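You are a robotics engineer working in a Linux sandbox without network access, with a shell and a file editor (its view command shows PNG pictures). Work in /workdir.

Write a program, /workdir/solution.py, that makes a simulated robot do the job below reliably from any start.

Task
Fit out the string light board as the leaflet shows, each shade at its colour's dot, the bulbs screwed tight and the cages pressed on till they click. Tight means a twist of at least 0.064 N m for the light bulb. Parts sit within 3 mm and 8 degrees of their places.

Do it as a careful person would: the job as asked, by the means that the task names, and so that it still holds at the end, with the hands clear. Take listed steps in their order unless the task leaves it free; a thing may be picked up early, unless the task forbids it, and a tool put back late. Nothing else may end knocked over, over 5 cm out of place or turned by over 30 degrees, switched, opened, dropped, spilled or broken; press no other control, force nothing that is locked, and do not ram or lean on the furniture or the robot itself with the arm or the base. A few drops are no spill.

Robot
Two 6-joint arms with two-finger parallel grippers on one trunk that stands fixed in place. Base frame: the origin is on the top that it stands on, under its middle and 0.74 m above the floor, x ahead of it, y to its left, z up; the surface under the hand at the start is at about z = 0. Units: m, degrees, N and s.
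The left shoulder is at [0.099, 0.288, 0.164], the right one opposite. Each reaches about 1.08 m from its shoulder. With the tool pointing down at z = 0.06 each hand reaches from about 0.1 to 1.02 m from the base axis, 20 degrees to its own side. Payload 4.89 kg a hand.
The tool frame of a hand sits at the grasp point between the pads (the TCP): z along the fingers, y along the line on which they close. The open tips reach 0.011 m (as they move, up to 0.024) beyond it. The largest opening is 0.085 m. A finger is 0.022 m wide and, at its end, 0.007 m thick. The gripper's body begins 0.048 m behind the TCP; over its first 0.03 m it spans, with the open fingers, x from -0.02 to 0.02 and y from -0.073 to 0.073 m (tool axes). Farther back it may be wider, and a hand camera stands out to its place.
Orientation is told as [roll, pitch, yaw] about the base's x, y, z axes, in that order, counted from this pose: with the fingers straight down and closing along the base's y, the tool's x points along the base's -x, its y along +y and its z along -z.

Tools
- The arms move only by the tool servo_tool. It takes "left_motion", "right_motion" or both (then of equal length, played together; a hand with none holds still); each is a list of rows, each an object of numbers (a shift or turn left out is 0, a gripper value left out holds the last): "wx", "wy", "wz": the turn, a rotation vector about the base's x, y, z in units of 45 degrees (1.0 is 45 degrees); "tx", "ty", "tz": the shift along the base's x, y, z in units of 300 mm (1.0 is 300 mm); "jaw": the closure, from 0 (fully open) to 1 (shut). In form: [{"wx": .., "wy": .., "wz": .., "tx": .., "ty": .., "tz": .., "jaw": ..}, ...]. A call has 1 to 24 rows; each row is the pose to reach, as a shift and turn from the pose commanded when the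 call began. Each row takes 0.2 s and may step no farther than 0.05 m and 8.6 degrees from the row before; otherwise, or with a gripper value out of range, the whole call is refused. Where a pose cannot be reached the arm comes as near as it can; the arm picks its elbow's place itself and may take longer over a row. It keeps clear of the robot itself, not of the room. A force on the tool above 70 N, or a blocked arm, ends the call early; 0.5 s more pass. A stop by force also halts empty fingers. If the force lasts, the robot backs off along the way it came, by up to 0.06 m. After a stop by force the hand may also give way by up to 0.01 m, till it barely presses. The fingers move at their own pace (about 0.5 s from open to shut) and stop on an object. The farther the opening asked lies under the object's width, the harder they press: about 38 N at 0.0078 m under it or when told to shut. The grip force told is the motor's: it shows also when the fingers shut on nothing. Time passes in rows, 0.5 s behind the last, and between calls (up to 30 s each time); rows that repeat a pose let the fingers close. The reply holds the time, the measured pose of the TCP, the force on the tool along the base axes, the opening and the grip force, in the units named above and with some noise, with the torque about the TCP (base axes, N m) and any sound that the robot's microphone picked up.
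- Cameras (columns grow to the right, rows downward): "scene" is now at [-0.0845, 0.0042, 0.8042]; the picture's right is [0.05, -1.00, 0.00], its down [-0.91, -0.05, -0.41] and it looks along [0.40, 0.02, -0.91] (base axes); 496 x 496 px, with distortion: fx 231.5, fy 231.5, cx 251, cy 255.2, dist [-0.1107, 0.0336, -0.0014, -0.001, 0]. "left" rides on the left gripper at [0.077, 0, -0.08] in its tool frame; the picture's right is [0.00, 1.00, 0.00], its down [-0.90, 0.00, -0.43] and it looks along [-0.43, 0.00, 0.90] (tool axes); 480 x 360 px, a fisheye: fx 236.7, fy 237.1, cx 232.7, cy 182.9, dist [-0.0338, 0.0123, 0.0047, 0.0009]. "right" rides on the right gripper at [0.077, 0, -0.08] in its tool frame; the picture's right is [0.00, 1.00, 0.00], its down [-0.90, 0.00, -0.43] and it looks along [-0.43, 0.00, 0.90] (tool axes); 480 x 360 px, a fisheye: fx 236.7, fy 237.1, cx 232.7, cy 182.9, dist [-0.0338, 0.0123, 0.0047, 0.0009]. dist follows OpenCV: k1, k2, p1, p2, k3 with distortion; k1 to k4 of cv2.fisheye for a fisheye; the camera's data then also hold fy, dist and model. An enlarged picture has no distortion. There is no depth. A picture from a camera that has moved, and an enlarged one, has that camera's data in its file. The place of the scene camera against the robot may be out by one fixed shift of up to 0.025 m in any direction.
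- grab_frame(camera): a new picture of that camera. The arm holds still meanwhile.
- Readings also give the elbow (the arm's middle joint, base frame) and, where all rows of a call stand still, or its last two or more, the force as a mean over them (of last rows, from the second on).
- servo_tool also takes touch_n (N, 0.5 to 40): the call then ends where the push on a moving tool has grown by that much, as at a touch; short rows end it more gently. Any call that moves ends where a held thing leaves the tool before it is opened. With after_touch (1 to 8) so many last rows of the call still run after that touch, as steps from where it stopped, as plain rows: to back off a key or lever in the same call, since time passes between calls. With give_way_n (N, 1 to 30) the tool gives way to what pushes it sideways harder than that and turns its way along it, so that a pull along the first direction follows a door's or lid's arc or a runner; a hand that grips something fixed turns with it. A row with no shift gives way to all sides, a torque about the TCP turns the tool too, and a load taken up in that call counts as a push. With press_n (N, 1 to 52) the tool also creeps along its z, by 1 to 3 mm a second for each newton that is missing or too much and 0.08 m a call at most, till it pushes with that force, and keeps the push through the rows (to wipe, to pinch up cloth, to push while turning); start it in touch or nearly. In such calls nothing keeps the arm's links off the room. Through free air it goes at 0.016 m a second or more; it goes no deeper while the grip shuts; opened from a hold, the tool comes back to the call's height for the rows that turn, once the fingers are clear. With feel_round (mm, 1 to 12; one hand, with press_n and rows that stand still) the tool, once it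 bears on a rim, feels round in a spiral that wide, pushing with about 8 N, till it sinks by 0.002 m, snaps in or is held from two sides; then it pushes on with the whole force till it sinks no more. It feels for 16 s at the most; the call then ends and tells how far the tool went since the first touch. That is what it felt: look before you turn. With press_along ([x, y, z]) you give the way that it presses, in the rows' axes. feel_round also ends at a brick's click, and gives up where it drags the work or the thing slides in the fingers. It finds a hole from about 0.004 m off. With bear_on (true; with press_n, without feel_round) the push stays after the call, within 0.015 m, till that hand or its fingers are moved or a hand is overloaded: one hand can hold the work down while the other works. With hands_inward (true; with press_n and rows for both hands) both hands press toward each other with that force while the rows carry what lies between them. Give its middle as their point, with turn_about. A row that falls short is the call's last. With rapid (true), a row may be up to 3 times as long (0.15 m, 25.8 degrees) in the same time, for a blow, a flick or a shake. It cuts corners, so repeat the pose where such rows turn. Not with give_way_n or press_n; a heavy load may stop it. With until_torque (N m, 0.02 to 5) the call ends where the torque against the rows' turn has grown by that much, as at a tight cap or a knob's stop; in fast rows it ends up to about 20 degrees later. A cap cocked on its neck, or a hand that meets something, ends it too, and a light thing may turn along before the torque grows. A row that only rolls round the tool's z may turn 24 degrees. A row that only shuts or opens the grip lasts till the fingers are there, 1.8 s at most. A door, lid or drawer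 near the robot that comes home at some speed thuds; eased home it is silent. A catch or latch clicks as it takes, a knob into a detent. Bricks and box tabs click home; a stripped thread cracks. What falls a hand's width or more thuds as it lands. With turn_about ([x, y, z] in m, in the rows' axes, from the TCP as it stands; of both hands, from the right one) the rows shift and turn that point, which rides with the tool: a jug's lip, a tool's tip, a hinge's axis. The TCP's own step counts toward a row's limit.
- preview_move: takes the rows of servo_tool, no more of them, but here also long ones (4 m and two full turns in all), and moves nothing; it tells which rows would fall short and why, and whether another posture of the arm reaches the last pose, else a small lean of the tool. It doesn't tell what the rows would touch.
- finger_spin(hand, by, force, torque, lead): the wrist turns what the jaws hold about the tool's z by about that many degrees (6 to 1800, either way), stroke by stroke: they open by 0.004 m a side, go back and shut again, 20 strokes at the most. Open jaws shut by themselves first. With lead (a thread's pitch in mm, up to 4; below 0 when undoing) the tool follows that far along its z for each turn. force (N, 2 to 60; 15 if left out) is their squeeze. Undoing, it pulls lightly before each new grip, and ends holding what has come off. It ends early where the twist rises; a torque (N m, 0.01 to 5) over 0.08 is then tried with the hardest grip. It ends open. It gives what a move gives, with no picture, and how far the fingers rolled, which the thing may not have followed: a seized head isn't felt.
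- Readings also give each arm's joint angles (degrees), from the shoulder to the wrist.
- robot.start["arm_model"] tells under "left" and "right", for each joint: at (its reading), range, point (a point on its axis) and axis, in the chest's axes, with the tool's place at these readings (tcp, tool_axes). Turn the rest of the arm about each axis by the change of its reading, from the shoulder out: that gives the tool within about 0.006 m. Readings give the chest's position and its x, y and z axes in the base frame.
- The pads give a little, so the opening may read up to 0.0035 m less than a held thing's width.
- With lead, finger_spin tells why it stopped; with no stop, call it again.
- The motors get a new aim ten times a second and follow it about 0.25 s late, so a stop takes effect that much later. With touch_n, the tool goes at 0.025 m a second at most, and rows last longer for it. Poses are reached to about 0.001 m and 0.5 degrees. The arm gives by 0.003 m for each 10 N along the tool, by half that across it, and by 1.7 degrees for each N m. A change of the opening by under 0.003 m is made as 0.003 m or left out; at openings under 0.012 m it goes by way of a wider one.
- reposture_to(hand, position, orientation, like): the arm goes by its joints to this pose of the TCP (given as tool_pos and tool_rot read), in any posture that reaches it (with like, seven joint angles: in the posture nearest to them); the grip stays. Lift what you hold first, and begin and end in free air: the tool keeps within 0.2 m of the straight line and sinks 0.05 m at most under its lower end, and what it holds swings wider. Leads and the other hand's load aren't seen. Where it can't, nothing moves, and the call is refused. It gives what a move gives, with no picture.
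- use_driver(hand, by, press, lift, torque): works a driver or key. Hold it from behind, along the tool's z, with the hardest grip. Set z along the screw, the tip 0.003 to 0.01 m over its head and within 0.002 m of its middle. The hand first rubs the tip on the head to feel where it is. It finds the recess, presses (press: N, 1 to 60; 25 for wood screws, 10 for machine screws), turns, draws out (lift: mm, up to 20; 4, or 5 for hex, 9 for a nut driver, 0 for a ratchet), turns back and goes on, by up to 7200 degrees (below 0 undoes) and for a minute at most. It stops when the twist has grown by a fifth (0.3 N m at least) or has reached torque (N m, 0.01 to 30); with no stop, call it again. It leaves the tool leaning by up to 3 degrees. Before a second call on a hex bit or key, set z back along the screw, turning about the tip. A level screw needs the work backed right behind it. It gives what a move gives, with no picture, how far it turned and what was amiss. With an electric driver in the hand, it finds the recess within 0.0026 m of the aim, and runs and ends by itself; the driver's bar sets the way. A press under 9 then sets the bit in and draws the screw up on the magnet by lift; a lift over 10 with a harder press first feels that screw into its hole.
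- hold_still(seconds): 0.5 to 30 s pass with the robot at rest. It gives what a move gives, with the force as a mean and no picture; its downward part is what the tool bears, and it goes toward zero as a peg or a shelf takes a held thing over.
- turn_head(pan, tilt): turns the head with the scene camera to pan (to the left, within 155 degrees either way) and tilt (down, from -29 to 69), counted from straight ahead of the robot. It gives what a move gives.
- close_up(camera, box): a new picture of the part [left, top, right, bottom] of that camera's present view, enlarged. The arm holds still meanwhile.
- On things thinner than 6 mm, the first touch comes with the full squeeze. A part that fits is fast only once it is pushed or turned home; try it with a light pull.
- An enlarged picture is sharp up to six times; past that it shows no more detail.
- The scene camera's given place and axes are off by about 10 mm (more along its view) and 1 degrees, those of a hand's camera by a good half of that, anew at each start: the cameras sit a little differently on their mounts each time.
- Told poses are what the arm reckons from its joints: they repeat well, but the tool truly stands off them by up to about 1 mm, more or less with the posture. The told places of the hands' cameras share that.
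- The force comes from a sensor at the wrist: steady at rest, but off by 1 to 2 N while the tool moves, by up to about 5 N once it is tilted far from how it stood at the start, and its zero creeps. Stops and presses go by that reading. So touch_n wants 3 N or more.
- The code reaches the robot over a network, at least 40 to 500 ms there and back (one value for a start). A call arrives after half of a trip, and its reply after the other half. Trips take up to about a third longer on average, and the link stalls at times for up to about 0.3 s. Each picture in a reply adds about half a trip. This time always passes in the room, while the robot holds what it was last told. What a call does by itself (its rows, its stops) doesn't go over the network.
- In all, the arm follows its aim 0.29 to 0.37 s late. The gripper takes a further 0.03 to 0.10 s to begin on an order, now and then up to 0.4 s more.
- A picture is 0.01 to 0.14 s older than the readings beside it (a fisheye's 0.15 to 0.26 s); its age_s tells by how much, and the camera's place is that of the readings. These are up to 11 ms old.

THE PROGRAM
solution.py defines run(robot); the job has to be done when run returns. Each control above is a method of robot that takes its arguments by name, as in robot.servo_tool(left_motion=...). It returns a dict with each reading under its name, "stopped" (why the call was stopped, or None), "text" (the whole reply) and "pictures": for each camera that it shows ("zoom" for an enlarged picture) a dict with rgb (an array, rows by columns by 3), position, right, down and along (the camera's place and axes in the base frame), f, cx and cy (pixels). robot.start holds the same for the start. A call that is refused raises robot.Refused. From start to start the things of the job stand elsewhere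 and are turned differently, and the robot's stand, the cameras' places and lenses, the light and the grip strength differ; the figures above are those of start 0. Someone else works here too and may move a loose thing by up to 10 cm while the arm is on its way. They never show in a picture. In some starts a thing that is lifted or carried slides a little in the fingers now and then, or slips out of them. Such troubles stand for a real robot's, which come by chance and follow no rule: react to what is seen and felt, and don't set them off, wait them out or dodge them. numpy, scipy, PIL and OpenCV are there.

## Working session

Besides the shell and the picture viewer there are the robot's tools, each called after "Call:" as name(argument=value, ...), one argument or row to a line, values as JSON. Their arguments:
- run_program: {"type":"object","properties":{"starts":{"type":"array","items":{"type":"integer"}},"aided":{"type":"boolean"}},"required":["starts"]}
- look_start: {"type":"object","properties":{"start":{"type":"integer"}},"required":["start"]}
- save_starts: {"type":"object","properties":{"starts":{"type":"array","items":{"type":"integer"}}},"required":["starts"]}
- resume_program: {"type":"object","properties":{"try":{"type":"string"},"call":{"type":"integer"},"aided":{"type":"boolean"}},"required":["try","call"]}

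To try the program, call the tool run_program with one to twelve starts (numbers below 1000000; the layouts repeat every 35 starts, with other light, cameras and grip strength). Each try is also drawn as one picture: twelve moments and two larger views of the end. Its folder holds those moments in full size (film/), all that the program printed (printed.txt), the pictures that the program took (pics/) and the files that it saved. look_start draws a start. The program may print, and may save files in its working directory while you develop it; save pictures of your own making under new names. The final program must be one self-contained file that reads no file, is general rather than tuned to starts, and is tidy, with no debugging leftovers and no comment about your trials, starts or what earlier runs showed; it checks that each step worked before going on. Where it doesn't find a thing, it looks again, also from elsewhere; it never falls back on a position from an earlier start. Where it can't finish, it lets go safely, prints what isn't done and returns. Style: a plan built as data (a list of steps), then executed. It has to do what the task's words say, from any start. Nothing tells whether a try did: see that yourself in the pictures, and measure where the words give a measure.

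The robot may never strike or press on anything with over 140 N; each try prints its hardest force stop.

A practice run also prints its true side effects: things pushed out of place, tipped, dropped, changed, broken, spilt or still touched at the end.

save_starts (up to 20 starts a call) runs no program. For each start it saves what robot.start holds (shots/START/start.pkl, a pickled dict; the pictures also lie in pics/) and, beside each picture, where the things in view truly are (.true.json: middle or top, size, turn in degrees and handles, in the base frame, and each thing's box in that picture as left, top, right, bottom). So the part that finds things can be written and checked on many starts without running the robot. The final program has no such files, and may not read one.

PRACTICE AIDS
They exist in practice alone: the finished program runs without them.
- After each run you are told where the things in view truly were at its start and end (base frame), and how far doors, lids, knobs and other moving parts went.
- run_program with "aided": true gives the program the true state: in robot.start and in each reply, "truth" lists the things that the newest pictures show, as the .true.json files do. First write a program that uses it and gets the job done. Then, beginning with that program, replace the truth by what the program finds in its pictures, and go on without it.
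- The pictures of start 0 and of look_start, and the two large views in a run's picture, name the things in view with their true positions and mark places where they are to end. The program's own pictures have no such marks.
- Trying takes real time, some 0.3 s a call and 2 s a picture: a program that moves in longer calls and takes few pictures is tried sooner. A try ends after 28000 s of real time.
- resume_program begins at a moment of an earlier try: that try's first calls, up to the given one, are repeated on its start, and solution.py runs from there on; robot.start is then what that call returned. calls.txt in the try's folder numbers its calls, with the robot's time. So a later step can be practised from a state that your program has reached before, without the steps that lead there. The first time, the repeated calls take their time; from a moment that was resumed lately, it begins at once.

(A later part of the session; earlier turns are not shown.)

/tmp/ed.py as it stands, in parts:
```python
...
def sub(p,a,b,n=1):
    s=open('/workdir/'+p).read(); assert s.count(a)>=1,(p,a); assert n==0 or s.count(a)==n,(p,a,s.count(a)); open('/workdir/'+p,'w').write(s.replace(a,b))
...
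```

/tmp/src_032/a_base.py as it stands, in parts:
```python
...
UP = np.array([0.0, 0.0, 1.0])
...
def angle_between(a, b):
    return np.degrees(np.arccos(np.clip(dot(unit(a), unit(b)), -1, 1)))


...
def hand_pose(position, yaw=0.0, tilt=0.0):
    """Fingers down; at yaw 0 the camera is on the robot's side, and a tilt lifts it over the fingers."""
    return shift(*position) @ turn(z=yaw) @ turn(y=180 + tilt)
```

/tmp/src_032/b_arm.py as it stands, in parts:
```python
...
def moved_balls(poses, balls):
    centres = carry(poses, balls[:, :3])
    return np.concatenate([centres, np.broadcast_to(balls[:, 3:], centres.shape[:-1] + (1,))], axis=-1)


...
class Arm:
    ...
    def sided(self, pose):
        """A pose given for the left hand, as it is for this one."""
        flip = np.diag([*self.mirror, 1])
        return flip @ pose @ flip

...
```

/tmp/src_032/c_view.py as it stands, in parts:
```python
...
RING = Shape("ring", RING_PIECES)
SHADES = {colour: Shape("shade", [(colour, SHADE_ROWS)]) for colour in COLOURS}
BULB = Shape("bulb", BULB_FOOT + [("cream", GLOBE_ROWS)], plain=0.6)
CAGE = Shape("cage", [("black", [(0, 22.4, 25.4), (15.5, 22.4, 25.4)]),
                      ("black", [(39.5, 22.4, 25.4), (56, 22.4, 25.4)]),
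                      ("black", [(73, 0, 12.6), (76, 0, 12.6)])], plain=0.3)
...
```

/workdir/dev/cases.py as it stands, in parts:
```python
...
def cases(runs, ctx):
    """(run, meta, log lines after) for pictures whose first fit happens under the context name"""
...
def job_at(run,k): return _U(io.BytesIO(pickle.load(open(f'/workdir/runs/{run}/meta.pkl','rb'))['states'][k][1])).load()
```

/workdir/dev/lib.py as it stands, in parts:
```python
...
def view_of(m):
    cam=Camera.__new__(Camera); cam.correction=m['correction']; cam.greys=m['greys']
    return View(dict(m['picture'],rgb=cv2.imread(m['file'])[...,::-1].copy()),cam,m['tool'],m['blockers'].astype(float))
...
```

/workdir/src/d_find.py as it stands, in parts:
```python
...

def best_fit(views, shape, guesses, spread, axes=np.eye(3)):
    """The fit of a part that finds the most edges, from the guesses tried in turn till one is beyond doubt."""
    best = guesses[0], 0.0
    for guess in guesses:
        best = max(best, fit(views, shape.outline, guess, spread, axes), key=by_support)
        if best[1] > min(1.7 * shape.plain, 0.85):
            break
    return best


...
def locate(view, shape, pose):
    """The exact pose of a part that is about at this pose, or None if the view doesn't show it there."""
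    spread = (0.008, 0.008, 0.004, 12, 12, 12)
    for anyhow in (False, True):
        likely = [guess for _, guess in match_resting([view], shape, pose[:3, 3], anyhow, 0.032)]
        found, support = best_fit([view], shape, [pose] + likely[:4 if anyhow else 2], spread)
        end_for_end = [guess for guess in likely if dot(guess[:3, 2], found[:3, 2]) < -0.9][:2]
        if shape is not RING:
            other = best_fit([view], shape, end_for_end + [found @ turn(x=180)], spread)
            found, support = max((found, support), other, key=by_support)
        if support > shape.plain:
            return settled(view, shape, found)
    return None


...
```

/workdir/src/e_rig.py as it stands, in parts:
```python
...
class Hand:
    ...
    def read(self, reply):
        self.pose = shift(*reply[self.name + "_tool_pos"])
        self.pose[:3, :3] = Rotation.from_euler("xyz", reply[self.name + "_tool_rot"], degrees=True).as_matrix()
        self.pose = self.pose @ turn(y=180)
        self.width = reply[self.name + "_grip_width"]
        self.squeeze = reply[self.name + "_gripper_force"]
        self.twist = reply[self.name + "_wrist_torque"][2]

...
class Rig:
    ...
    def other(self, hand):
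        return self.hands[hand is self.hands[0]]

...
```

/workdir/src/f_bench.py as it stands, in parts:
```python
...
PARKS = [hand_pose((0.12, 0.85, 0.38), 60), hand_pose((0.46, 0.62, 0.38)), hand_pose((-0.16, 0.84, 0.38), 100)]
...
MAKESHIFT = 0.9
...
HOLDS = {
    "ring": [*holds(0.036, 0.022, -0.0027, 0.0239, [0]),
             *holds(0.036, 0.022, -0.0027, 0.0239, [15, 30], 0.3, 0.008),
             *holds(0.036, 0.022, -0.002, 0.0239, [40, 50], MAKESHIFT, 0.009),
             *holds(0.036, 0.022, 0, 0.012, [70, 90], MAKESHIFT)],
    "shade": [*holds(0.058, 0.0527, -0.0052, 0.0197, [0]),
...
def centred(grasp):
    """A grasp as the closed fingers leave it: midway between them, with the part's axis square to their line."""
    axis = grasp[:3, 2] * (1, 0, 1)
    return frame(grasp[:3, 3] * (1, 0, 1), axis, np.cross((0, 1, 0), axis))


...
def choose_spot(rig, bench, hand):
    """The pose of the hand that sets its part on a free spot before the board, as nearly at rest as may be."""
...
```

```bash
cd /workdir && cat src/b_arm.py src/e_rig.py; cat build.sh; cat /tmp/t6.py
```

```text
# ---------------------------------------------------------------- the robot's body and its surroundings

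Solid = namedtuple("Solid", "pose half radius")    # a box of half sizes, grown sideways by a radius

JOINT_LOW = np.array([-160, -88, 8, -58, 25, -168])
JOINT_HIGH = np.array([160, 105, 163, 265, 155, 168])
TIGHTEST_ELBOW = 156
ARM_FEET = [Solid(shift(0.06, y, 0.1), (0, 0, 0.1), 0.085) for y in (0.42, -0.42)]
HEAD_POST = [
    Solid(shift(0, 0, 0.04), (0, 0, 0.04), 0.046),
    Solid(shift(0.01, 0, 0.09), (0.064, 0.028, 0.012), 0),
    Solid(frame((-0.06, 0, 0.45), (-0.19, 0, 1)), (0, 0, 0.36), 0.022),
]


def distances(points, solids):
    """How far each point is from the nearest of the solids; below zero inside one."""
    nearest = np.full(points.shape[:-1], 1.0)
    for pose, half, radius in solids:
        over = np.abs((points - pose[:3, 3]) @ pose[:3, :3]) - half
        x, y, z = over[..., 0], over[..., 1], over[..., 2]
        side = np.hypot(np.maximum(x, 0), np.maximum(y, 0)) + np.minimum(np.maximum(x, y), 0) - radius
        gap = np.hypot(np.maximum(side, 0), np.maximum(z, 0)) + np.minimum(np.maximum(side, z), 0)
        nearest = np.minimum(nearest, gap)
    return nearest


def gap_to(balls, solids):
    """For each set of balls (rows of x, y, z, radius), the smallest gap to any of the solids."""
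    return (distances(balls[..., :3], solids) - balls[..., 3]).min(axis=-1)


def gap_between(balls, others):
    """For each set of balls, the smallest gap to any of the other balls."""
    a, b = balls[..., :3], others[..., :3]
    apart = np.sqrt(np.abs(dot(a, a)[..., :, None] + dot(b, b)[..., None, :] - 2 * a @ np.swapaxes(b, -1, -2)))
    return (apart - balls[..., :, None, 3] - others[..., None, :, 3]).min(axis=(-1, -2))


def moved_balls(poses, balls):
    centres = carry(poses, balls[:, :3])
    return np.concatenate([centres, np.broadcast_to(balls[:, 3:], centres.shape[:-1] + (1,))], axis=-1)


def tip_reach(opening):
    """How far the finger tips stand beyond the TCP at an opening."""
    return float(np.interp(opening, (0, 0.017, 0.033, 0.043, 0.051, 0.058, 0.068, 0.085),
                           (0.024, 0.0241, 0.0232, 0.0221, 0.0208, 0.0193, 0.0166, 0.011)))


def finger_balls(opening):
    tip, inner = tip_reach(opening), opening / 2
    one = [(x, inner + 0.0038, tip - back, 0.0038) for x in (-0.0075, 0, 0.0075) for back in (0.0038, 0.012)]
    one += [(x, inner + 0.006, tip - back, 0.006) for x in (-0.0055, 0.0055) for back in (0.022, 0.033)]
    one += [(x, inner + out, tip - back, 0.010)
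            for x in (-0.009, 0.009) for out, back in ((0.01, 0.047), (0.022, 0.052))]
    one += [(0, (inner + 0.076) / 2, (tip - 0.137) / 2, 0.017), (0, 0.054, -0.085, 0.019)]
    return np.array([(x, side * y, z, r) for side in (-1, 1) for x, y, z, r in one])


PALM_BALLS = np.array(
    [(0, y, -0.069, 0.021) for y in (-0.022, 0, 0.022)]
    + [(0, 0, z, 0.041) for z in (-0.115, -0.145, -0.175, -0.205)]
    + [(0.079, 0, -0.095, 0.026), (0.05, 0, -0.11, 0.022)])


def gripper_balls(opening):
    return np.concatenate([finger_balls(opening), PALM_BALLS])


class Arm:
    """One arm's kinematics, worked out as for the left one and mirrored for the right."""

    LINKS = ((0, 1, 3, 0.075), (1, 2, 3, 0.06), (2, 3, 10, 0.052), (3, 4, 3, 0.058),
             (4, 5, 10, 0.041), (5, 6, 3, 0.043), (6, 7, 3, 0.043))
    NEAR_BASE = 16    # so many of the balls make up the foot, the shoulder and the upper arm

    def __init__(self, side):
        self.side = side
        self.mirror = np.array([1.0, side, 1.0])
        self.base = np.array([0.06, 0.42, 0.164])

    def wrist(self, position, z):
        """The wrist's centre, the arm plane's axes and the fifth joint's axis, all mirrored to the left."""
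        centre = position - 0.242 * z
        out = centre - self.base
        span = np.maximum(np.hypot(out[..., 0], out[..., 1]), 1e-6)
        bearing = np.arctan2(out[..., 1], out[..., 0]) + np.arcsin(np.minimum(0.134 / span, 1))
        ahead = np.stack([np.cos(bearing), np.sin(bearing), 0 * bearing], axis=-1)
        across = np.cross(UP, ahead)
        return centre, span, bearing, ahead, across, unit(np.cross(z, across))

    def posture(self, poses):
        """For tool poses: the six joint angles, whether the arm can take them, and the arm's balls."""
        x, z, position = (poses[:, :3, k] * self.mirror for k in (0, 2, 3))
        centre, span, bearing, ahead, across, axis = self.wrist(position, z)
        crook = centre - 0.1 * axis
        reach, rise = dot(crook - self.base, ahead), crook[:, 2] - self.base[2]
        bend = np.arccos(np.clip((reach ** 2 + rise ** 2 - 0.425 ** 2 - 0.392 ** 2) / (2 * 0.425 * 0.392), -1, 1))
        lean = np.arctan2(reach, rise) - np.arctan2(0.392 * np.sin(bend), 0.425 + 0.392 * np.cos(bend))
        pitch = np.arctan2(-axis[:, 2], dot(axis, ahead))
        joints = np.degrees(np.column_stack([
            -bearing, lean, bend, lean + bend - pitch, np.arccos(np.clip(-dot(z, across), -1, 1)),
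            np.arctan2(dot(x, np.cross(z, axis)), -dot(x, axis))]))
        able = ((joints > JOINT_LOW) & (joints < JOINT_HIGH)).all(axis=1) & (span > 0.16) & (reach > 0.03)
        shoulder = self.base - 0.138 * across
        elbow = shoulder + 0.425 * (np.sin(lean)[:, None] * ahead + np.cos(lean)[:, None] * UP)
        ends = [self.base * (1, 1, 0) + 0 * ahead, self.base + 0 * ahead, shoulder, elbow, elbow + 0.131 * across,
                crook + 0.127 * across, crook, centre]
        ends = np.array(ends) * self.mirror
        balls = [np.column_stack([ends[a] + (ends[b] - ends[a]) * k / count, np.full(len(poses), radius)])
                 for a, b, count, radius in self.LINKS for k in range(1, count + 1)]
        return joints, able, np.stack(balls, axis=1)

    def roll(self, pose):
        return self.posture(pose[None])[0][0, 5]

    def clockwise_room(self, pose):
        """How many degrees the wrist can still turn a screw in."""
        return JOINT_HIGH[5] - 4 + self.side * self.roll(pose)

    def sided(self, pose):
        """A pose given for the left hand, as it is for this one."""
        flip = np.diag([*self.mirror, 1])
        return flip @ pose @ flip

    def leg(self, start, goal, swing=False):
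        """Close-set poses from start to goal, straight or swinging round the arm's base."""
        rolls = np.radians([self.roll(start), self.roll(goal)])
        a, b = start[:3, 3] * self.mirror, goal[:3, 3] * self.mirror
        count = 2 + int(max(np.linalg.norm(b - a) / 0.006, angle_between(start[:3, 2], goal[:3, 2]) / 2,
                            np.degrees(abs(rolls[1] - rolls[0])) / 3))
        share = np.linspace(0, 1, count)[:, None]
        position = a + share * (b - a)
        if swing:
            first, last = (complex(*(p - self.base)[:2]) for p in (a, b))
            around = (abs(first) + share * (abs(last) - abs(first))) * np.exp(
                1j * (np.angle(first) + share * (np.angle(last) - np.angle(first))))
            position[:, :2] = self.base[:2] + np.column_stack([around.real, around.imag])
        z = unit(start[:3, 2] + share * (goal[:3, 2] - start[:3, 2])) * self.mirror
        axis = self.wrist(position, z)[-1]
        roll = rolls[0] + share * (rolls[1] - rolls[0])
        x = -np.cos(roll) * axis + np.sin(roll) * np.cross(z, axis)
        x, z, position = x * self.mirror, z * self.mirror, position * self.mirror
        poses = np.tile(np.eye(4), (count, 1, 1))
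        poses[:, :3] = np.stack([x, np.cross(z, x), z, position], axis=-1)
        return poses


# ---------------------------------------------------------------- moving the hands

ROOM_MARGIN = 0.014    # kept from things on the way
LOAD_MARGIN = 0.03     # the same with a part, which may swing in the fingers
BODY_MARGIN = 0.012    # kept from the robot itself
FULL_OPENING = 0.085
# Out to the sides there may be other people's things as tall as the leaflet; the grippers pass above them.
SIDELINES = [Solid(shift(0, y), (2, 0.5, 0.29), 0) for y in (1, -1)]


class Hand:
    """A hand's readings, what it was last told, and what it holds."""

    def __init__(self, name, side, start):
        self.name, self.arm = name, Arm(side)
        self.read(start)
        self.aim = self.pose
        self.opening = min(self.width, FULL_OPENING)
        self.camera = Camera(start["pictures"][name], self.pose)
        self.load = None     # the shape of the part in the fingers
        self.grasp = None    # that part's pose in the tool frame

    def read(self, reply):
        self.pose = shift(*reply[self.name + "_tool_pos"])
        self.pose[:3, :3] = Rotation.from_euler("xyz", reply[self.name + "_tool_rot"], degrees=True).as_matrix()
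        self.pose = self.pose @ turn(y=180)
        self.width = reply[self.name + "_grip_width"]
        self.squeeze = reply[self.name + "_gripper_force"]
        self.twist = reply[self.name + "_wrist_torque"][2]

    def holds(self):
        return self.squeeze > 0.8 and self.width > 0.007

    def balls(self):
        """The gripper and its load as balls in the tool frame."""
        load = [] if self.load is None else [moved_balls(self.grasp, self.load.balls)]
        return np.concatenate([gripper_balls(self.opening)] + load)

    def body(self, pose=None):
        """The arm and the gripper as two sets of balls in the base frame."""
        pose = self.aim if pose is None else pose
        return self.arm.posture(pose[None])[2][0], moved_balls(pose, gripper_balls(self.opening))


def servo_row(start, pose):
    values = np.r_[turn_between(start, pose) / 45, (pose[:3, 3] - start[:3, 3]) / 0.3]
    return dict(zip(("wx", "wy", "wz", "tx", "ty", "tz"), map(float, values)))


def thin_out(poses, step, degrees=8.0):
    """As few of the poses as keep each row's shift and turn within the limits."""
    kept, last = [], poses[0]
    for before, pose in zip(poses, poses[1:]):
        if not near(last, pose, step, degrees):
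            kept.append(before)
            last = before
    return kept + [poses[-1]]


def ways_between(arm, start, goal):
    """Ways to try, the lowest first; each leg comes with how fast the room must widen from the way's ends."""
    yield [(arm.leg(start, goal), 0.3)]
    for height in (0.10, 0.125, 0.15, 0.18, 0.22, 0.27, 0.33, 0.40):
        a, b = raised(start, height), raised(goal, height)
        rise, sink = (arm.leg(start, a), 0), (arm.leg(b, goal), 0)
        for swing in (False, True):
            yield [rise, (arm.leg(a, b, swing), 0.3), sink]
        midway = (a[:3, 3] + b[:3, 3]) / 2
        for x, y, swing in ((0.34, midway[1], False), (0.24, midway[1], False), (0.44, 0.3 * arm.side, True)):
            via = hand_pose((x, y, midway[2]))
            yield [rise, (arm.leg(a, via, swing), 0.3), (arm.leg(via, b, swing), 0.3), sink]
    for height in (0.125, 0.18, 0.27):    # at the end of its reach, an arm can rise only on a slant
        a, b = raised(start, height), raised(goal, height)
        yield [(arm.leg(start, b), 0.3), (arm.leg(b, goal), 0)]
        yield [(arm.leg(start, a), 0), (arm.leg(a, goal), 0.3)]


class Rig:
    """The robot: plans clear ways for the hands and sends the rows."""

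    def __init__(self, robot):
        self.robot = robot
        self.hands = (Hand("left", 1, robot.start), Hand("right", -1, robot.start))
        self.heard = ""

    def other(self, hand):
        return self.hands[hand is self.hands[0]]

    def call(self, tool, **arguments):
        try:
            reply = getattr(self.robot, tool)(**arguments)
        except self.robot.Refused as refusal:
            raise Setback(f"{tool} was refused: {refusal}") from refusal
        if "left_tool_pos" in reply:
            for hand in self.hands:
                hand.read(reply)
        self.heard += " " + str(reply.get("heard") or "")
        return reply

    def clearance(self, hand, poses, solids, balls=None, other_pose=None):
        """For each pose the gaps to the solids and to the robot itself; the latter is -1 where it is out of reach.

        The robot shuns its own arms from some way off, and the gaps are lessened by that much.
        """
        joints, able, arm = hand.arm.posture(poses)
        tool = moved_balls(poses, hand.balls() if balls is None else balls)
        moving = np.concatenate([arm[:, 6:], tool], axis=1)
        other_arm, other_tool = self.other(hand).body(other_pose)
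        body = np.minimum.reduce([
            0.002 * (TIGHTEST_ELBOW - joints[:, 2]),
            gap_to(moving, HEAD_POST),
            gap_between(np.concatenate([arm[:, 3:], tool], axis=1), other_arm) - 0.03,
            gap_between(arm[:, 3:], other_tool) - 0.03,
            gap_between(tool, other_tool) + 0.006,
            gap_between(np.concatenate([arm[:, -4:], tool], axis=1), arm[:, :Arm.NEAR_BASE]) - 0.022,
            gap_between(moved_balls(poses, PALM_BALLS[-2:]), arm[:, Arm.NEAR_BASE:-6])])
        return gap_to(moving, solids), np.where(able, body, -1.0)

    def route(self, hand, goal, solids, balls=None, other_pose=None):
        """The legs of the lowest clear way from the hand's aim to the goal, or None."""
        def gaps(poses):
            aside = gap_to(moved_balls(poses, hand.balls()), SIDELINES)
            return np.array([*self.clearance(hand, poses, solids, balls, other_pose), aside])

        def clear(poses, margins, ramp):
            """Close to its ends, a way need have no more room than they have."""
            for some in (poses[k::3] for k in range(min(3, len(poses)))):
                least = [ends[:, k:k + 1] + ramp * np.linalg.norm(some[:, :3, 3] - end[:3, 3], axis=1)
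                         for k, end in enumerate((start, goal))]
                if (gaps(some) < np.minimum(np.minimum(*least), margins)).any():
                    return False
            return True

        start = hand.aim
        ends = gaps(np.stack([start, goal])) - 0.001
        if ends[0, 1] < -0.004 or ends[1, 1] < -0.5:
            return None
        ample = [] if hand.load is None else [(LOAD_MARGIN, BODY_MARGIN, 0)]
        for margins in np.array([*ample, (ROOM_MARGIN, BODY_MARGIN, 0), (0.005, 0, 0)])[..., None]:
            for legs in ways_between(hand.arm, start, goal):
                if all(clear(poses, margins, ramp) for poses, ramp in legs):
                    return [poses for poses, _ in legs if not np.allclose(poses[0], poses[-1], atol=1e-4)]
        return None

    def follow(self, hand, poses, opening=None, **options):
        """Takes the hand through the poses, one row each; tells whether a touch or a twist ended the move."""
        poses = list(poses)
        jaw = {} if opening is None else {"jaw": float(np.clip(1 - opening / FULL_OPENING, 0, 1))}
        hand.opening = hand.opening if opening is None else float(opening)
        while poses:
            count = next((k + 1 for k, pose in enumerate(poses[:23]) if not near(hand.aim, pose, np.inf, 150)), 24)
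            rows = [{**servo_row(hand.aim, pose), **jaw} for pose in poses[:count]]
            stopped = self.call("servo_tool", **{hand.name + "_motion": rows}, **options)["stopped"] or ""
            if not stopped and near(hand.pose, poses[len(rows) - 1], 0.012, 6):
                hand.aim, poses = poses[len(rows) - 1], poses[count:]
                continue
            hand.aim = hand.pose
            if "asked" in stopped:
                return True
            if "left the tool" not in stopped or (hand.load is not None and not hand.holds()):
                raise Setback(stopped or f"the {hand.name} arm fell short")
            poses = poses[int(re.search(r"row (\d+)", stopped)[1]) - 1:]    # the squeeze only eased; nothing was lost
        return False

    def feel_round(self, hand):
        """Presses lightly downward and feels round for a way in."""
        self.call("servo_tool", **{hand.name + "_motion": [{}] * 3}, press_n=6, press_along=[0, 0, -1], feel_round=4)
        hand.aim = hand.pose

    def slide(self, hand, goal, step=0.015, degrees=8, rest=0, **options):
        """A straight move, with so many rows of rest at its end."""
        count = int(max(np.linalg.norm(goal[:3, 3] - hand.aim[:3, 3]) / step,
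                        np.linalg.norm(turn_between(hand.aim, goal)) / degrees)) + 1
        poses = [blend(hand.aim, goal, (k + 1) / count) for k in range(count)]
        touched = self.follow(hand, poses + [goal] * rest, **options)
        if rest:
            hand.aim = hand.pose
        return touched

    def home_in(self, hand, goal):
        """Works off the play of the joints, till the hand's readings are at the goal."""
        for _ in range(3):
            self.slide(hand, goal, rest=1)
            if near(hand.pose, goal, 0.0006, 1):
                return

    def travel(self, hand, goal, solids, opening=None):
        """Brings the hand to the goal by a clear way and lets it come to rest."""
        if near(hand.aim, goal, 0.002, 1) and opening in (None, hand.opening):
            return
        balls = None if opening is None else gripper_balls(max(opening, hand.opening))
        legs = self.route(hand, goal, solids, balls)
        if legs is None:
            raise Setback(f"no clear way for the {hand.name} hand")
        step = 0.048 if hand.load is None else 0.035
        self.follow(hand, [pose for leg in legs for pose in thin_out(leg, step) + [leg[-1]]] + [goal], opening)
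        hand.aim = hand.pose

    def roll(self, hand, degrees, pace=23, lead=0.0, **options):
        """Turns the hand clockwise about its own axis, going ahead by the lead with each full turn."""
        angles = np.linspace(0, degrees, int(abs(degrees) / pace) + 2)[1:]
        return self.follow(hand, [hand.aim @ turn(z=a) @ shift(z=lead * a / 360) for a in angles], **options)

    def grip(self, hand, opening):
        self.follow(hand, [hand.aim] * 3, opening)

    def mean_twist(self, hand):
        """The torque about the upright at the wrist, as the mean of a few readings."""
        readings = [hand.twist]
        for _ in range(3):
            self.call("hold_still", seconds=0.5)
            readings.append(hand.twist)
        return np.mean(readings)

    def blockers(self, hand):
        """The robot's own parts that may stand in the way of this hand's camera."""
        fingers = np.concatenate([finger_balls(hand.width), PALM_BALLS[:3]])
        return np.concatenate([hand.body(hand.pose)[0][:-6], moved_balls(hand.pose, fingers), *self.other(hand).body()])

    def picture(self, hand, points=None):
        """The hand camera's whole view, or a close-up of the part of it that shows the points."""
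        if points is None:
            picture = self.call("grab_frame", camera=hand.name)["pictures"][hand.name]
        else:
            box = hand.camera.box_around(hand.pose, points)
            picture = self.call("close_up", camera=hand.name, box=box)["pictures"]["zoom"]
        return View(picture, hand.camera, hand.pose, self.blockers(hand))


#!/bin/bash
# build.sh [final] | [stop N] | [resume RUN STEP [STOP]]
cd /workdir
cat src/*.py > solution.py
[ "$1" = final ] && exit 0
cat dev/harness.py >> solution.py
[ "$1" = stop ] && echo "STOP_AT = $2" >> solution.py
if [ "$1" = resume ]; then python3 - "$2" "$3" "${4:-99}" <<'P'
import sys,pickle,base64
n,b=pickle.load(open(f'/workdir/runs/{sys.argv[1]}/meta.pkl','rb'))['states'][int(sys.argv[2])]
open('/workdir/solution.py','a').write(f"RESUME = ({sys.argv[2]}, {n}, {base64.b64encode(b)!r})\nSTOP_AT = {sys.argv[3]}\n"); print('call',n)
P
fi
python3 -c "
import os; os.chdir('/tmp'); exec(compile(open('/workdir/solution.py').read(),'s','exec'))"
exec(open('/workdir/dev/lib.py').read()); exec(open('/workdir/dev/cases.py').read())
import sys,time
runs=[os.path.basename(d) for d in sorted(glob.glob('runs/03[24]_*'))][int(sys.argv[1])::2]
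res=[]
for m in cases(runs,'sight_part'):
    name,guess,(pose,sup)=m['fits'][0]
    if name not in COLOURS: continue
    v=view_of(m); sh=BYNAME[name]; sp=(0.008,0.008,0.004,12,12,12)
    a=fit([v],sh.outline,pose,sp)[1]; b=fit([v],sh.outline,pose@turn(x=180),sp)[1]
    res.append((round(sup-b,2),round(sup,2),round(b,2),m['run'],m['n'],name))
res.sort(); print(len(res),res[:6],np.median([r[0] for r in res]))
```

```bash
cd /workdir && cat > /tmp/e1.py <<'E'
exec(open('/tmp/ed.py').read())
sub('src/d_find.py','''def best_fit(views,''','''def by_credit(fitted):
    """A fit's support, less a little if it has the part upside down."""
    pose, support = fitted
    return support - 0.05 * (pose[2, 2] < -0.7)


def best_fit(views,''')
sub('src/d_find.py','''            found, support = max((found, support), other, key=by_support)''','''            found, support = max((found, support), other, key=by_credit)''')
E
python3 /tmp/e1.py; cat dev/cases.py dev/lib.py; cat dev/harness.py
```

```text
import re
def cases(runs, ctx):
    """(run, meta, log lines after) for pictures whose first fit happens under the context name"""
    out=[]
    for run in runs:
        L=open(f'/workdir/runs/{run}/log.txt').read().split('\n'); M={m['n']:m for m in load_meta(run)}
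        stack={}; seen=set()
        for l in L:
            if len(l)<14: continue
            mm=re.match(r' *(\d+) +[\d.]+ ( *)(.*)',l)
            if not mm: continue
            n,d,t=int(mm[1]),len(mm[2])//2,mm[3]
            if t.startswith('fit ') and not t.startswith('fit board'):
                path=[stack.get(k,'') for k in range(d)]
                if path and path[-1].split()[0]==ctx and n not in seen and n in M:
                    seen.add(n); M[n]['run']=run; M[n]['path']=path; out.append(M[n])
            elif re.match(r'[a-z_]+ ',t+' ') : stack[d]=t
    return out
R22=[f'022_start{s}' for s in range(12)]
R25=[f'025_start{s}' for s in (12,13,14,15,16,17,18,19,35,37,41,44)]
import io
class _U(pickle.Unpickler):
    def persistent_load(s,i):
        return (BYNAME[i[1]] if i[0]=='shape' else None if i[0]=='robot' else globals()[i[1]] if i[0]=='cls' else getattr(Job,i[1]) if i[0]=='act' else np.zeros(i[1],np.uint8))
def job_at(run,k): return _U(io.BytesIO(pickle.load(open(f'/workdir/runs/{run}/meta.pkl','rb'))['states'][k][1])).load()
import os; os.environ["OMP_NUM_THREADS"]=os.environ["OPENBLAS_NUM_THREADS"]="1"
import pickle,glob,sys,os
src=''.join(open(f).read() for f in sorted(glob.glob('/workdir/src/*.py')))
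exec(compile(src,'sol','exec'))
np.set_printoptions(precision=4,suppress=True,linewidth=170)
def sheet(ims,cols,out='/tmp/m.png',scale=1):
    h=max(i.shape[0] for i in ims); w=max(i.shape[1] for i in ims); rows=-(-len(ims)//cols)
    W=np.zeros((rows*h,cols*w,3),np.uint8)
    for k,i in enumerate(ims):
        if i.dtype!=np.uint8: i=np.clip(i*255,0,255).astype(np.uint8)
        if i.ndim==2: i=np.dstack([i]*3)
        W[k//cols*h:k//cols*h+i.shape[0],k%cols*w:k%cols*w+i.shape[1]]=i
    if scale!=1: W=cv2.resize(W,None,fx=scale,fy=scale,interpolation=cv2.INTER_AREA if scale<1 else cv2.INTER_CUBIC)
    cv2.imwrite(out,W[...,::-1])
def load_survey(s,run='010'):
    class R: start=pickle.load(open(f'/workdir/shots/{s}/start.pkl','rb'))
    rig=Rig(R); D=pickle.load(open(f'/workdir/runs/{run}_start{s}/data.pkl','rb')); V=[]; T={}
    for h in rig.hands: h.aim=hand_pose((0.4,0.55*h.arm.side,0.36))
    for hn,pose,w,c,tr in D['views']:
        h=rig.hands[hn=='right']; h.pose=pose; h.width=w
        V.append(View(c,h.camera,pose,rig.blockers(h)))
        for t in tr or []: T[(t['name'],tuple(np.round(t['centre'],2)))]=t
    return rig,V,list(T.values())
def draw(view,items,scale=2):
    im=cv2.resize(view.picture['rgb'],None,fx=scale,fy=scale,interpolation=cv2.INTER_CUBIC)
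    for pts,col in items:
        u,v=project(view.picture,carry(inverse(view.pose),pts))
        for a,b in zip(u,v):
            if abs(a)<2e3 and abs(b)<2e3: cv2.circle(im,(int((a+0.5)*scale*16-8),int((b+0.5)*scale*16-8)),12,col,-1,cv2.LINE_AA,4)
    return im
def outl(view,shape,pose):
    p=carry(pose,shape.outline(carry(inverse(pose),view.origin))[0]); return p[view.sees(p)]
def load_log(run,s):
    class R: start=pickle.load(open(f'/workdir/shots/{s}/start.pkl','rb'))
    rig=Rig(R); out=[]
    for i,(t,r) in enumerate(pickle.load(open(f'/workdir/runs/{run}_start{s}/log.pkl','rb'))):
        if 'left_tool_pos' in r:
            rig.read(r)
            for h in rig.hands: h.aim=h.pose
        for k,c in (r.get('pictures') or {}).items():
            if k=='scene': continue
            h=min(rig.hands,key=lambda h:np.linalg.norm((h.pose@h.camera.mount)[:3,3]-c['position']))
            v=View(c,h.camera,h.pose,rig.blockers(h)); v.hand=h; v.index=i; v.truth=r.get('truth'); v.kind=k; v.width=h.width; out.append(v)
    return rig,out
def calibrated(rig,s):
    _,V=load_log('006',s); boards={}
    for h in rig.hands:
        W=[v for v in V if v.hand.name==h.name and v.kind!='zoom'][-12:]
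        sc,B=find_flat([W[8],W[11]],BOARD_BLOTS,(0.16,0.27))
        P,ag=calibrate(W,[match([v],BOARD_BLOTS[1:],[B],0.016,(0.06,0.18),0.0015)[0][1] for v in W]); P,ag=calibrate(W,[P]*len(W))
        h.camera.correction=W[0].camera.correction; boards[h.name]=P
    return boards
def tpose(t):
    return frame(t['centre'],UP)
NAMES={RING:'ring',LOOK_IN_FINGERS[RING]:'heldring',LOOK_IN_FINGERS[BULB]:'heldbulb',BULB:'bulb',CAGE:'cage',**{v:k for k,v in SHADES.items()}}; BYNAME={v:k for k,v in NAMES.items()}
def load_meta(run):
    M=pickle.load(open(f'/workdir/runs/{run}/meta.pkl','rb'))['meta']
    files=[f for f in sorted(glob.glob(f'/workdir/runs/{run}/pics/*.png'),key=lambda f:int(os.path.basename(f).split('_')[0])) if not os.path.basename(f).startswith('000_')]
    files=files[len(files)-len(M):] if len(files)>=len(M) else None
    for m,f in zip(M,files): m['file']=f
    for h in ('left','right'):
        g=[]
        for m in [m for m in M if m['hand']==h and m['picture'].get('model')=='fisheye'][1:4]: m['greys']=g; view_of(m)
        for m in M:
            if m['hand']==h: m['greys']=g or [(155,155,155)]
    return M
def view_of(m):
    cam=Camera.__new__(Camera); cam.correction=m['correction']; cam.greys=m['greys']
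    return View(dict(m['picture'],rgb=cv2.imread(m['file'])[...,::-1].copy()),cam,m['tool'],m['blockers'].astype(float))
def truth_near(m,kind,p):
    c=[t for t in m['truth'] if kind in t['name']]
    return min(c,key=lambda t:np.linalg.norm(np.array(t['centre'])-p)) if c else None


# ================= development harness (not part of the program) =================
import pickle as _pk, io as _io, base64 as _b64, time as _tm, os as _os, traceback as _tb
RESUME = None
_LOG = open("log.txt", "w")
_S = dict(n=0, t=0.0, truth=[], pics=0, meta=[], depth=0, job=None, last=None)
_NAMES = {RING: "ring", LOOK_IN_FINGERS[RING]: "heldring", LOOK_IN_FINGERS[BULB]: "heldbulb", BULB: "bulb", CAGE: "cage", **{v: k for k, v in SHADES.items()}}
_os.makedirs("ov", exist_ok=True)
def _f(a, k=1000, d=1): return "(" + ",".join(f"{x*k:.{d}f}" for x in np.ravel(a)) + ")"
def log(*a): print(f"{_S['n']:4d} {_S['t']:6.1f} " + "  " * _S["depth"], *a, file=_LOG, flush=True)
MAX_SETBACKS, MAX_T = 14, 3600
class _Abort(Exception): pass
class _Spy:
    def __init__(s, robot): s.r, s.start, s.Refused = robot, robot.start, robot.Refused
    def __getattr__(s, name):
        f = getattr(s.r, name)
        def g(**kw):
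            try: rep = f(**kw)
            except s.Refused as e:
                log("REFUSED", name, e); raise
            _S["n"] += 1; _S["t"] = rep.get("t", _S["t"])
            if rep.get("pictures"):
                _S["pics"] += 1; _S["truth"] = rep.get("truth") or []
            for h in ("left", "right"):
                rows = kw.get(h + "_motion")
                if rows and name == "servo_tool":
                    o = {k: v for k, v in kw.items() if "motion" not in k}
                    log(f". {h[0].upper()} {len(rows or [])}r", _f(rep[h + "_tool_pos"]), _f(rep[h + "_tool_rot"], 1, 0), f"w{rep[h+'_grip_width']*1e3:.1f} g{rep[h+'_gripper_force']:.1f}",
                        "F" + _f(rep[h + "_wrist_force"], 1), f"Tz{rep[h+'_wrist_torque'][2]:.3f}", o or "", (rep["stopped"] or "")[:70], rep.get("heard") or "")
            if kw.get("feel_round"): log("FEEL", rep["text"][-330:].replace("\n", " | "))
            if name == "hold_still": log(". still", *[f"{h[0]}:Tz{rep[h+'_wrist_torque'][2]:.3f} Fz{rep[h+'_wrist_force'][2]:.1f}" for h in ("left", "right")], rep.get("heard") or "")
            return rep
        return g
def _truth_near(kind, p):
    key = {"ring": "ring", "shade": "shade", "bulb": "bulb", "cage": "cage", "board": "board"}[kind]
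    c = [t for t in _S["truth"] if key in t["name"] and "centre" in t]
    if not c: return ""
    t = min(c, key=lambda t: np.linalg.norm(np.array(t["centre"]) - p))
    return f"err{_f(p - np.array(t['centre']))} tilt{t.get('tilt', 0)} yaw{t.get('yaw', 0)}"
def _overlay(view, pts, tag):
    im = view.picture["rgb"].copy()
    for P, col in pts:
        P = P[view.sees(P)]
        if len(P):
            u, v = project(view.picture, carry(inverse(view.pose), P))
            for a, b in zip(u, v): cv2.circle(im, (int(a * 16), int(b * 16)), 13, col, -1, cv2.LINE_AA, 4)
    cv2.putText(im, f"{_S['n']} {tag}", (4, 18), 0, 0.55, (255, 255, 255), 2); cv2.putText(im, f"{_S['n']} {tag}", (4, 18), 0, 0.55, (0, 0, 0), 1)
    cv2.imwrite(f"ov/{_S['n']:04d}_{tag.split()[0]}.jpg", im[..., ::-1], [1, 85])
def _outl(view, shape, pose): return carry(pose, shape.outline(carry(inverse(pose), view.origin))[0])
def _wrap(cls, name, show=lambda *a, **k: "", after=None):
    if not hasattr(cls, name): return
    f = getattr(cls, name)
    def g(self, *a, **k):
        log(name, show(self, *a, **k)); _S["depth"] += 1; t0 = _tm.process_time()
        try: r = f(self, *a, **k)
        except Setback as e:
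            if not getattr(e, "seen", 0):
                log("SETBACK", e); e.seen = 1; _S["setbacks"] = _S.get("setbacks", 0) + 1
                if _S["setbacks"] > MAX_SETBACKS or _S["t"] > MAX_T: raise _Abort()
            raise
        finally: _S["depth"] -= 1
        if after: after(self, r, *a, **k)
        return r
    g.__name__ = name; setattr(cls, name, g)
_pic = Rig.picture
def _picture(self, hand, points=None):
    v = _pic(self, hand, points); _S["last"] = v
    _S["meta"].append(dict(n=_S["n"], k=_S["pics"], hand=hand.name, tool=v.tool, blockers=v.blockers.astype(np.float32), correction=hand.camera.correction, width=hand.width,
                           truth=_S["truth"], picture={k: x for k, x in v.picture.items() if k != "rgb"}))
    return v
Rig.picture = _picture
_bf = best_fit
def best_fit(views, shape, guesses, *a, **k):
    r = _bf(views, shape, guesses, *a, **k)
    log(f"fit {shape.kind} sup{r[1]:.2f} at{_f(r[0][:3,3])} tilt{angle_between(r[0][:3,2], UP):.1f} moved{_f(r[0][:3,3]-guesses[0][:3,3])}", _truth_near(shape.kind, r[0][:3, 3]))
    _S["meta"][-1].setdefault("fits", []).append((_NAMES[shape], guesses[0], r))
    _overlay(views[0], [(_outl(views[0], shape, r[0]), (0, 255, 255))], f"{shape.kind} {r[1]:.2f}")
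    return r
_fb = fit_board
def fit_board(views, pose, *a, **k):
    r = _fb(views, pose, *a, **k)
    if _S["job"] and len(_S["job"].calibrated) == 2:
        log(f"fit board sup{r[1]:.2f} moved{_f(r[0][:2,3]-pose[:2,3])} {turn_between(pose, r[0])[2]:.2f}deg")
        _S["meta"][-1]["board"] = (pose, r)
    return r
_cal = calibrate
def calibrate(views, boards):
    r = _cal(views, boards); c = views[0].camera.correction
    log(f"cal n{len(views)} agreed{r[1]:.2f} board{_f(r[0][:2,3])} corr{_f(c[:3,3])}{_f(turn_between(np.eye(4), c), 1, 2)}"); return r
_cp = choose_pick
def choose_pick(*a, **k):
    t0 = _tm.process_time(); p = _cp(*a, **k)
    log(f"pick {p.hand.name} part{_f(p.part.pose[:3,3], d=0)} tilt{angle_between(p.tool[:3,2], -UP):.0f} gap{p.gap*1e3:.1f} open{p.opening*1e3:.0f} cost{p.hold.cost} cpu{_tm.process_time()-t0:.1f}"); return p
def _after_survey(self, r, *a, **k):
    b = self.bench
    log("missing", [b.missing(x) for x in STOCK], "clutter", len(b.clutter))
    for p in b.loose: log("  loose", _NAMES[p.shape], _f(p.pose[:3, 3], d=0), f"tilt{angle_between(p.pose[:3,2], UP):.0f}")
def _after_load(self, r, hand, *a, **k): log("grasp", _f(hand.grasp[:3, 3]), _f(hand.grasp[:3, 2], 1, 3), hand.name, "corr", _f(hand.camera.correction[:3, 3]))
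_st = lambda self, step, *a, **k: f"{_NAMES[step.shape]} {step.socket}"
_wrap(Job, "survey", after=_after_survey); _wrap(Job, "sight_load", after=_after_load)
for _n in ("calibrate", "fetch", "hand_over", "put_down", "recover", "close_on", "let_go", "stand_clear", "sight_part", "start_thread", "review", "settle", "lower", "line_up", "stroke", "inspect"): _wrap(Job, _n)
_wrap(Job, "seat_ring", lambda self, step, high: f"high {high:.0f}")
_wrap(Rig, "home_in", lambda self, hand, goal: _f(goal[:3, 3]))
_wrap(Job, "sits", _st, lambda self, r, *a, **k: log("->", r)); _wrap(Job, "perched", _st, lambda self, r, *a, **k: log("->", r is not None))
for _n in {s.action.__name__ for s in PLAN}: _wrap(Job, _n, _st)
PLAN = [s._replace(action=getattr(Job, s.action.__name__)) for s in PLAN]
class _P(_pk.Pickler):
    def persistent_id(s, o):
        if isinstance(o, Shape): return ("shape", _NAMES[o])
        if isinstance(o, _Spy): return ("robot",)
        if isinstance(o, type) and o in (Job, Rig, Hand, Arm, Camera, Bench, Part, Solid, Step, Pick, Hold): return ("cls", o.__name__)
        if callable(o) and getattr(Job, getattr(o, "__name__", ""), None) is o: return ("act", o.__name__)
        if isinstance(o, np.ndarray) and o.dtype == np.uint8 and o.ndim == 3: return ("img", o.shape)
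class _U(_pk.Unpickler):
    def persistent_load(s, i):
        return ({v: k for k, v in _NAMES.items()}[i[1]] if i[0] == "shape" else _S["spy"] if i[0] == "robot" else globals()[i[1]] if i[0] == "cls"
                else getattr(Job, i[1]) if i[0] == "act" else np.zeros(i[1], np.uint8))
_att = Job.attempt
_STATES = {}
def _attempt(self, action, *a):
    _S["job"] = self
    if a and a[0] in PLAN:
        k = PLAN.index(a[0])
        if RESUME and k < RESUME[0] or k >= STOP_AT or a[0].socket not in ONLY: return True
        if k not in _STATES:
            b = _io.BytesIO(); _P(b).dump(self); _STATES[k] = (_S["n"], b.getvalue())
        log(f"=== step {k}")
    elif RESUME and action.__name__ in ("rise", "survey"): return True
    return _att(self, action, *a)
Job.attempt = _attempt
STOP_AT, ONLY = 99, range(5)
_run = run
def run(robot):
    spy = _S["spy"] = _Spy(robot); t0 = _tm.process_time()
    if RESUME:
        _S["n"] = RESUME[1]; job = _U(_io.BytesIO(_b64.b64decode(RESUME[2]))).load()
        job.begun = {(s.shape, s.socket) if isinstance(s, Step) else s for s in job.begun}
        job.__dict__.setdefault("pick", None); job.bench.__dict__.setdefault("mishaps", [])
        def init(self, robot): self.__dict__.update(job.__dict__)
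        Job.__init__ = init
    try: _run(spy)
    except _Abort: print("ABORTED")
    except Exception:
        log(_tb.format_exc()); raise
    finally:
        _pk.dump(dict(meta=_S["meta"], states=_STATES), open("meta.pkl", "wb"))
        print(f"calls {_S['n']} t {_S['t']:.0f} pics {_S['pics']} cpu {_tm.process_time()-t0:.0f}")
```

```bash
cd /workdir && cat > /tmp/t7.py <<'E'
exec(open('/workdir/dev/lib.py').read()); exec(open('/workdir/dev/cases.py').read())
import sys,time
runs=[os.path.basename(d) for d in sorted(glob.glob('runs/034_*'))][int(sys.argv[1])::2]
n=0;bad=0;t0=time.time()
for m in cases(runs,'sight_part'):
    name,guess,_=m['fits'][0]
    pose,sup=max([f[2] for f in m['fits'] if f[0]==name],key=by_support)
    v=view_of(m); sh=BYNAME[name]
    p=locate(v,sh,guess); n+=1
    if p is None:
        if sup>sh.plain: print('none',m['run'],m['n'],name,round(sup,2))
        continue
    ang=angle_between(p[:3,2],pose[:3,2]); 
    if sh is RING: ang=min(ang,180-ang)
    d=np.linalg.norm(p[:3,3]-pose[:3,3])
    if ang>10 or d>0.004: print('diff',m['run'],m['n'],name,round(sup,2),round(ang),round(d*1000,1),round(p[2,2],2))
print(n,round((time.time()-t0)/n,2))
E
(timeout 560 python3 /tmp/t7.py 0 > /tmp/o0 2>&1 &) ; timeout 560 python3 /tmp/t7.py 1; sleep 15; cat /tmp/o0
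```

```text
136 0.11
123 0.1
```

```bash
cd /workdir && cat > /tmp/t8.py <<'E'
exec(open('/workdir/dev/lib.py').read()); exec(open('/workdir/dev/cases.py').read())
import time
for run,k in (('034_start105',0),('034_start111',5),('034_start120',12)):
    job=job_at(run,k); rig,bench=job.rig,job.bench
    for hand in rig.hands:
        o=rig.other(hand); o.aim=o.arm.sided(PARKS[0]); hand.aim=hand.arm.sided(hand_pose((0.35,0.25,0.15)))
        for shape in (RING,SHADES['red'],BULB,CAGE):
            out=[]
            for h in HOLDS[shape.kind]:
                if h.cost!=MAKESHIFT and h is not HOLDS[shape.kind][0]: continue
                hand.load,hand.grasp,hand.opening=shape,centred(h.grasp),h.closed
                g=int(round(angle_between(h.grasp[:3,2],-UP)))
                try:
                    t=choose_spot(rig,bench,hand); p=t@hand.grasp
                    low=(moved_balls(p,shape.balls)@[0,0,1,-1]).min()
                    out.append(f"{g}>{angle_between(p[:3,2],UP):.0f}/{low*1e3:.0f}")
                except Setback: out.append(f"{g}>X")
            if hand.name=='left' or any('X' in x for x in out): print(run[-3:],hand.name[0],shape.kind,' '.join(out))
E
time python3 /tmp/t8.py
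```

```text
105 l ring 0>0/1 40>5/1 50>5/1 50>5/1 40>10/1 70>25/6 90>150/4 90>30/4 70>10/9
105 l shade 0>0/1 40>5/1 50>5/1 50>5/1 40>10/1 90>30/1 90>45/1 70>10/4 110>50/1 110>65/1 70>25/1 138>78/1
105 l bulb 0>60/1 135>90/1 120>90/1 150>90/1 105>90/1 30>75/1 165>105/1 90>90/1 45>90/1 180>120/1 75>90/1 60>90/1 60>90/1 75>90/1 180>120/1 45>90/1 90>90/1 165>120/1 30>90/1 105>90/1 150>105/1 120>90/1 135>90/1 90>90/1 90>90/1
105 l cage 0>0/1 135>90/1 120>90/1 150>90/1 105>90/1 30>0/1 165>105/1 90>90/1 45>0/1 180>120/1 75>90/1 60>90/1 60>90/1 75>90/1 180>120/1 45>90/1 90>90/1 165>120/1 30>0/1 105>90/1 150>105/1 120>90/1 135>90/1
111 l ring 0>0/1 40>5/1 50>5/1 50>5/1 40>5/1 70>25/6 90>165/6 90>15/6 70>5/9
111 l shade 0>0/1 40>5/1 50>5/1 50>5/1 40>5/1 90>15/1 90>45/1 70>5/4 110>35/1 110>65/1 70>25/1 138>63/1
111 l bulb 0>75/1 135>90/1 120>90/1 150>90/1 105>90/1 30>75/1 165>90/1 90>90/1 45>90/1 180>105/1 75>90/1 60>90/1 60>90/1 75>90/1 180>105/1 45>90/1 90>90/1 165>120/1 30>90/1 105>90/1 150>105/1 120>90/1 135>90/1 90>90/1 90>90/1
111 l cage 0>0/1 135>90/1 120>90/1 150>90/1 105>90/1 30>0/1 165>90/1 90>90/1 45>0/1 180>105/1 75>90/1 60>90/1 60>90/1 75>90/1 180>105/1 45>90/1 90>90/1 165>120/1 30>0/1 105>90/1 150>105/1 120>90/1 135>90/1
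120 l ring 0>0/1 40>5/1 50>5/1 50>5/1 40>5/1 70>25/6 90>165/6 90>15/6 70>5/9
120 l shade 0>0/1 40>5/1 50>5/1 50>5/1 40>5/1 90>15/1 90>45/1 70>5/4 110>35/1 110>65/1 70>25/1 138>63/1
120 l bulb 0>75/1 135>90/1 120>90/1 150>90/1 105>90/1 30>75/1 165>90/1 90>90/1 45>90/1 180>105/1 75>90/1 60>90/1 60>90/1 75>90/1 180>105/1 45>90/1 90>90/1 165>120/1 30>90/1 105>90/1 150>105/1 120>90/1 135>90/1 90>90/1 90>90/1
120 l cage 0>0/1 135>90/1 120>90/1 150>90/1 105>90/1 30>0/1 165>90/1 90>90/1 45>0/1 180>105/1 75>90/1 60>90/1 60>90/1 75>90/1 180>105/1 45>90/1 90>90/1 165>120/1 30>0/1 105>90/1 150>105/1 120>90/1 135>90/1
real	5m24.231s
user	5m23.313s
sys	0m0.198s
```

```bash
cd /workdir && ./build.sh && echo "ONLY = (0,)" >> solution.py
```

```text
(no output)
```

Call:
run_program(
  starts=[106],
  aided=true,
)

```text
start 106: the program ran to its end; ended at 466 s after 205 calls; force stops 0; side effects: none; picture: runs/036_start106/film.png
truly, at the start (base frame, m): light board middle [0.375, -0.157, 0.031], turned -89.0 degrees; sealing ring middle [0.271, -0.066, 0.004], turned -95.0 degrees; red shade middle [0.143, -0.534, 0.009], turned 86.0 degrees; sealing ring middle [0.162, -0.082, 0.004], turned 128.0 degrees; yellow shade middle [0.266, 0.043, 0.009], turned -117.0 degrees; sealing ring middle [0.173, -0.166, 0.004], turned -174.0 degrees; green shade middle [0.223, 0.162, 0.009], turned -87.0 degrees; sealing ring middle [0.242, -0.175, 0.004], turned -169.0 degrees; blue shade middle [0.265, -0.427, 0.009], turned -69.0 degrees; sealing ring middle [0.284, -0.265, 0.004], turned -96.0 degrees; pink shade middle [0.292, 0.293, 0.009], turned -5.0 degrees; light bulb middle [0.491, -0.052, 0.044], turned -89.0 degrees; bulb cage middle [0.342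, 0.151, 0.025], turned 140.0 degrees; light bulb middle [0.492, -0.11, 0.044], turned -89.0 degrees; bulb cage middle [0.461, 0.165, 0.025], turned -46.0 degrees; light bulb middle [0.492, -0.168, 0.044], turned -89.0 degrees
truly, at the end (base frame, m): light board middle [0.373, -0.158, 0.031], turned -88.0 degrees; sealing ring middle [0.367, 0.012, 0.049], turned 63.0 degrees; red shade middle [0.368, 0.012, 0.062], turned 18.0 degrees; sealing ring middle [0.162, -0.082, 0.004], turned 128.0 degrees; yellow shade middle [0.266, 0.043, 0.009], turned -117.0 degrees; sealing ring middle [0.173, -0.166, 0.004], turned -174.0 degrees; green shade middle [0.223, 0.162, 0.009], turned -87.0 degrees; sealing ring middle [0.242, -0.175, 0.004], turned -169.0 degrees; blue shade middle [0.265, -0.427, 0.009], turned -69.0 degrees; sealing ring middle [0.284, -0.265, 0.004], turned -96.0 degrees; pink shade middle [0.292, 0.293, 0.009], turned -5.0 degrees; light bulb middle [0.368, 0.012, 0.08], turned -154.0 degrees; bulb cage middle [0.342, 0.151, 0.025], turned 140.0 degrees; light bulb middle [0.492, -0.11, 0.044], turned -89.0 degrees; bulb cage middle [0.461, 0.165, 0.025], turned -46.0 degrees; light bulb middle [0.492, -0.168, 0.044], turned -89.0 degrees
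put_on: the shade had to be moved to where it can be taken well
The board is fitted out.
calls 205 t 466 pics 46 cpu 31
```

```bash
cd /workdir && ./build.sh && cp -r src /tmp/src_037
```

```text
(no output)
```

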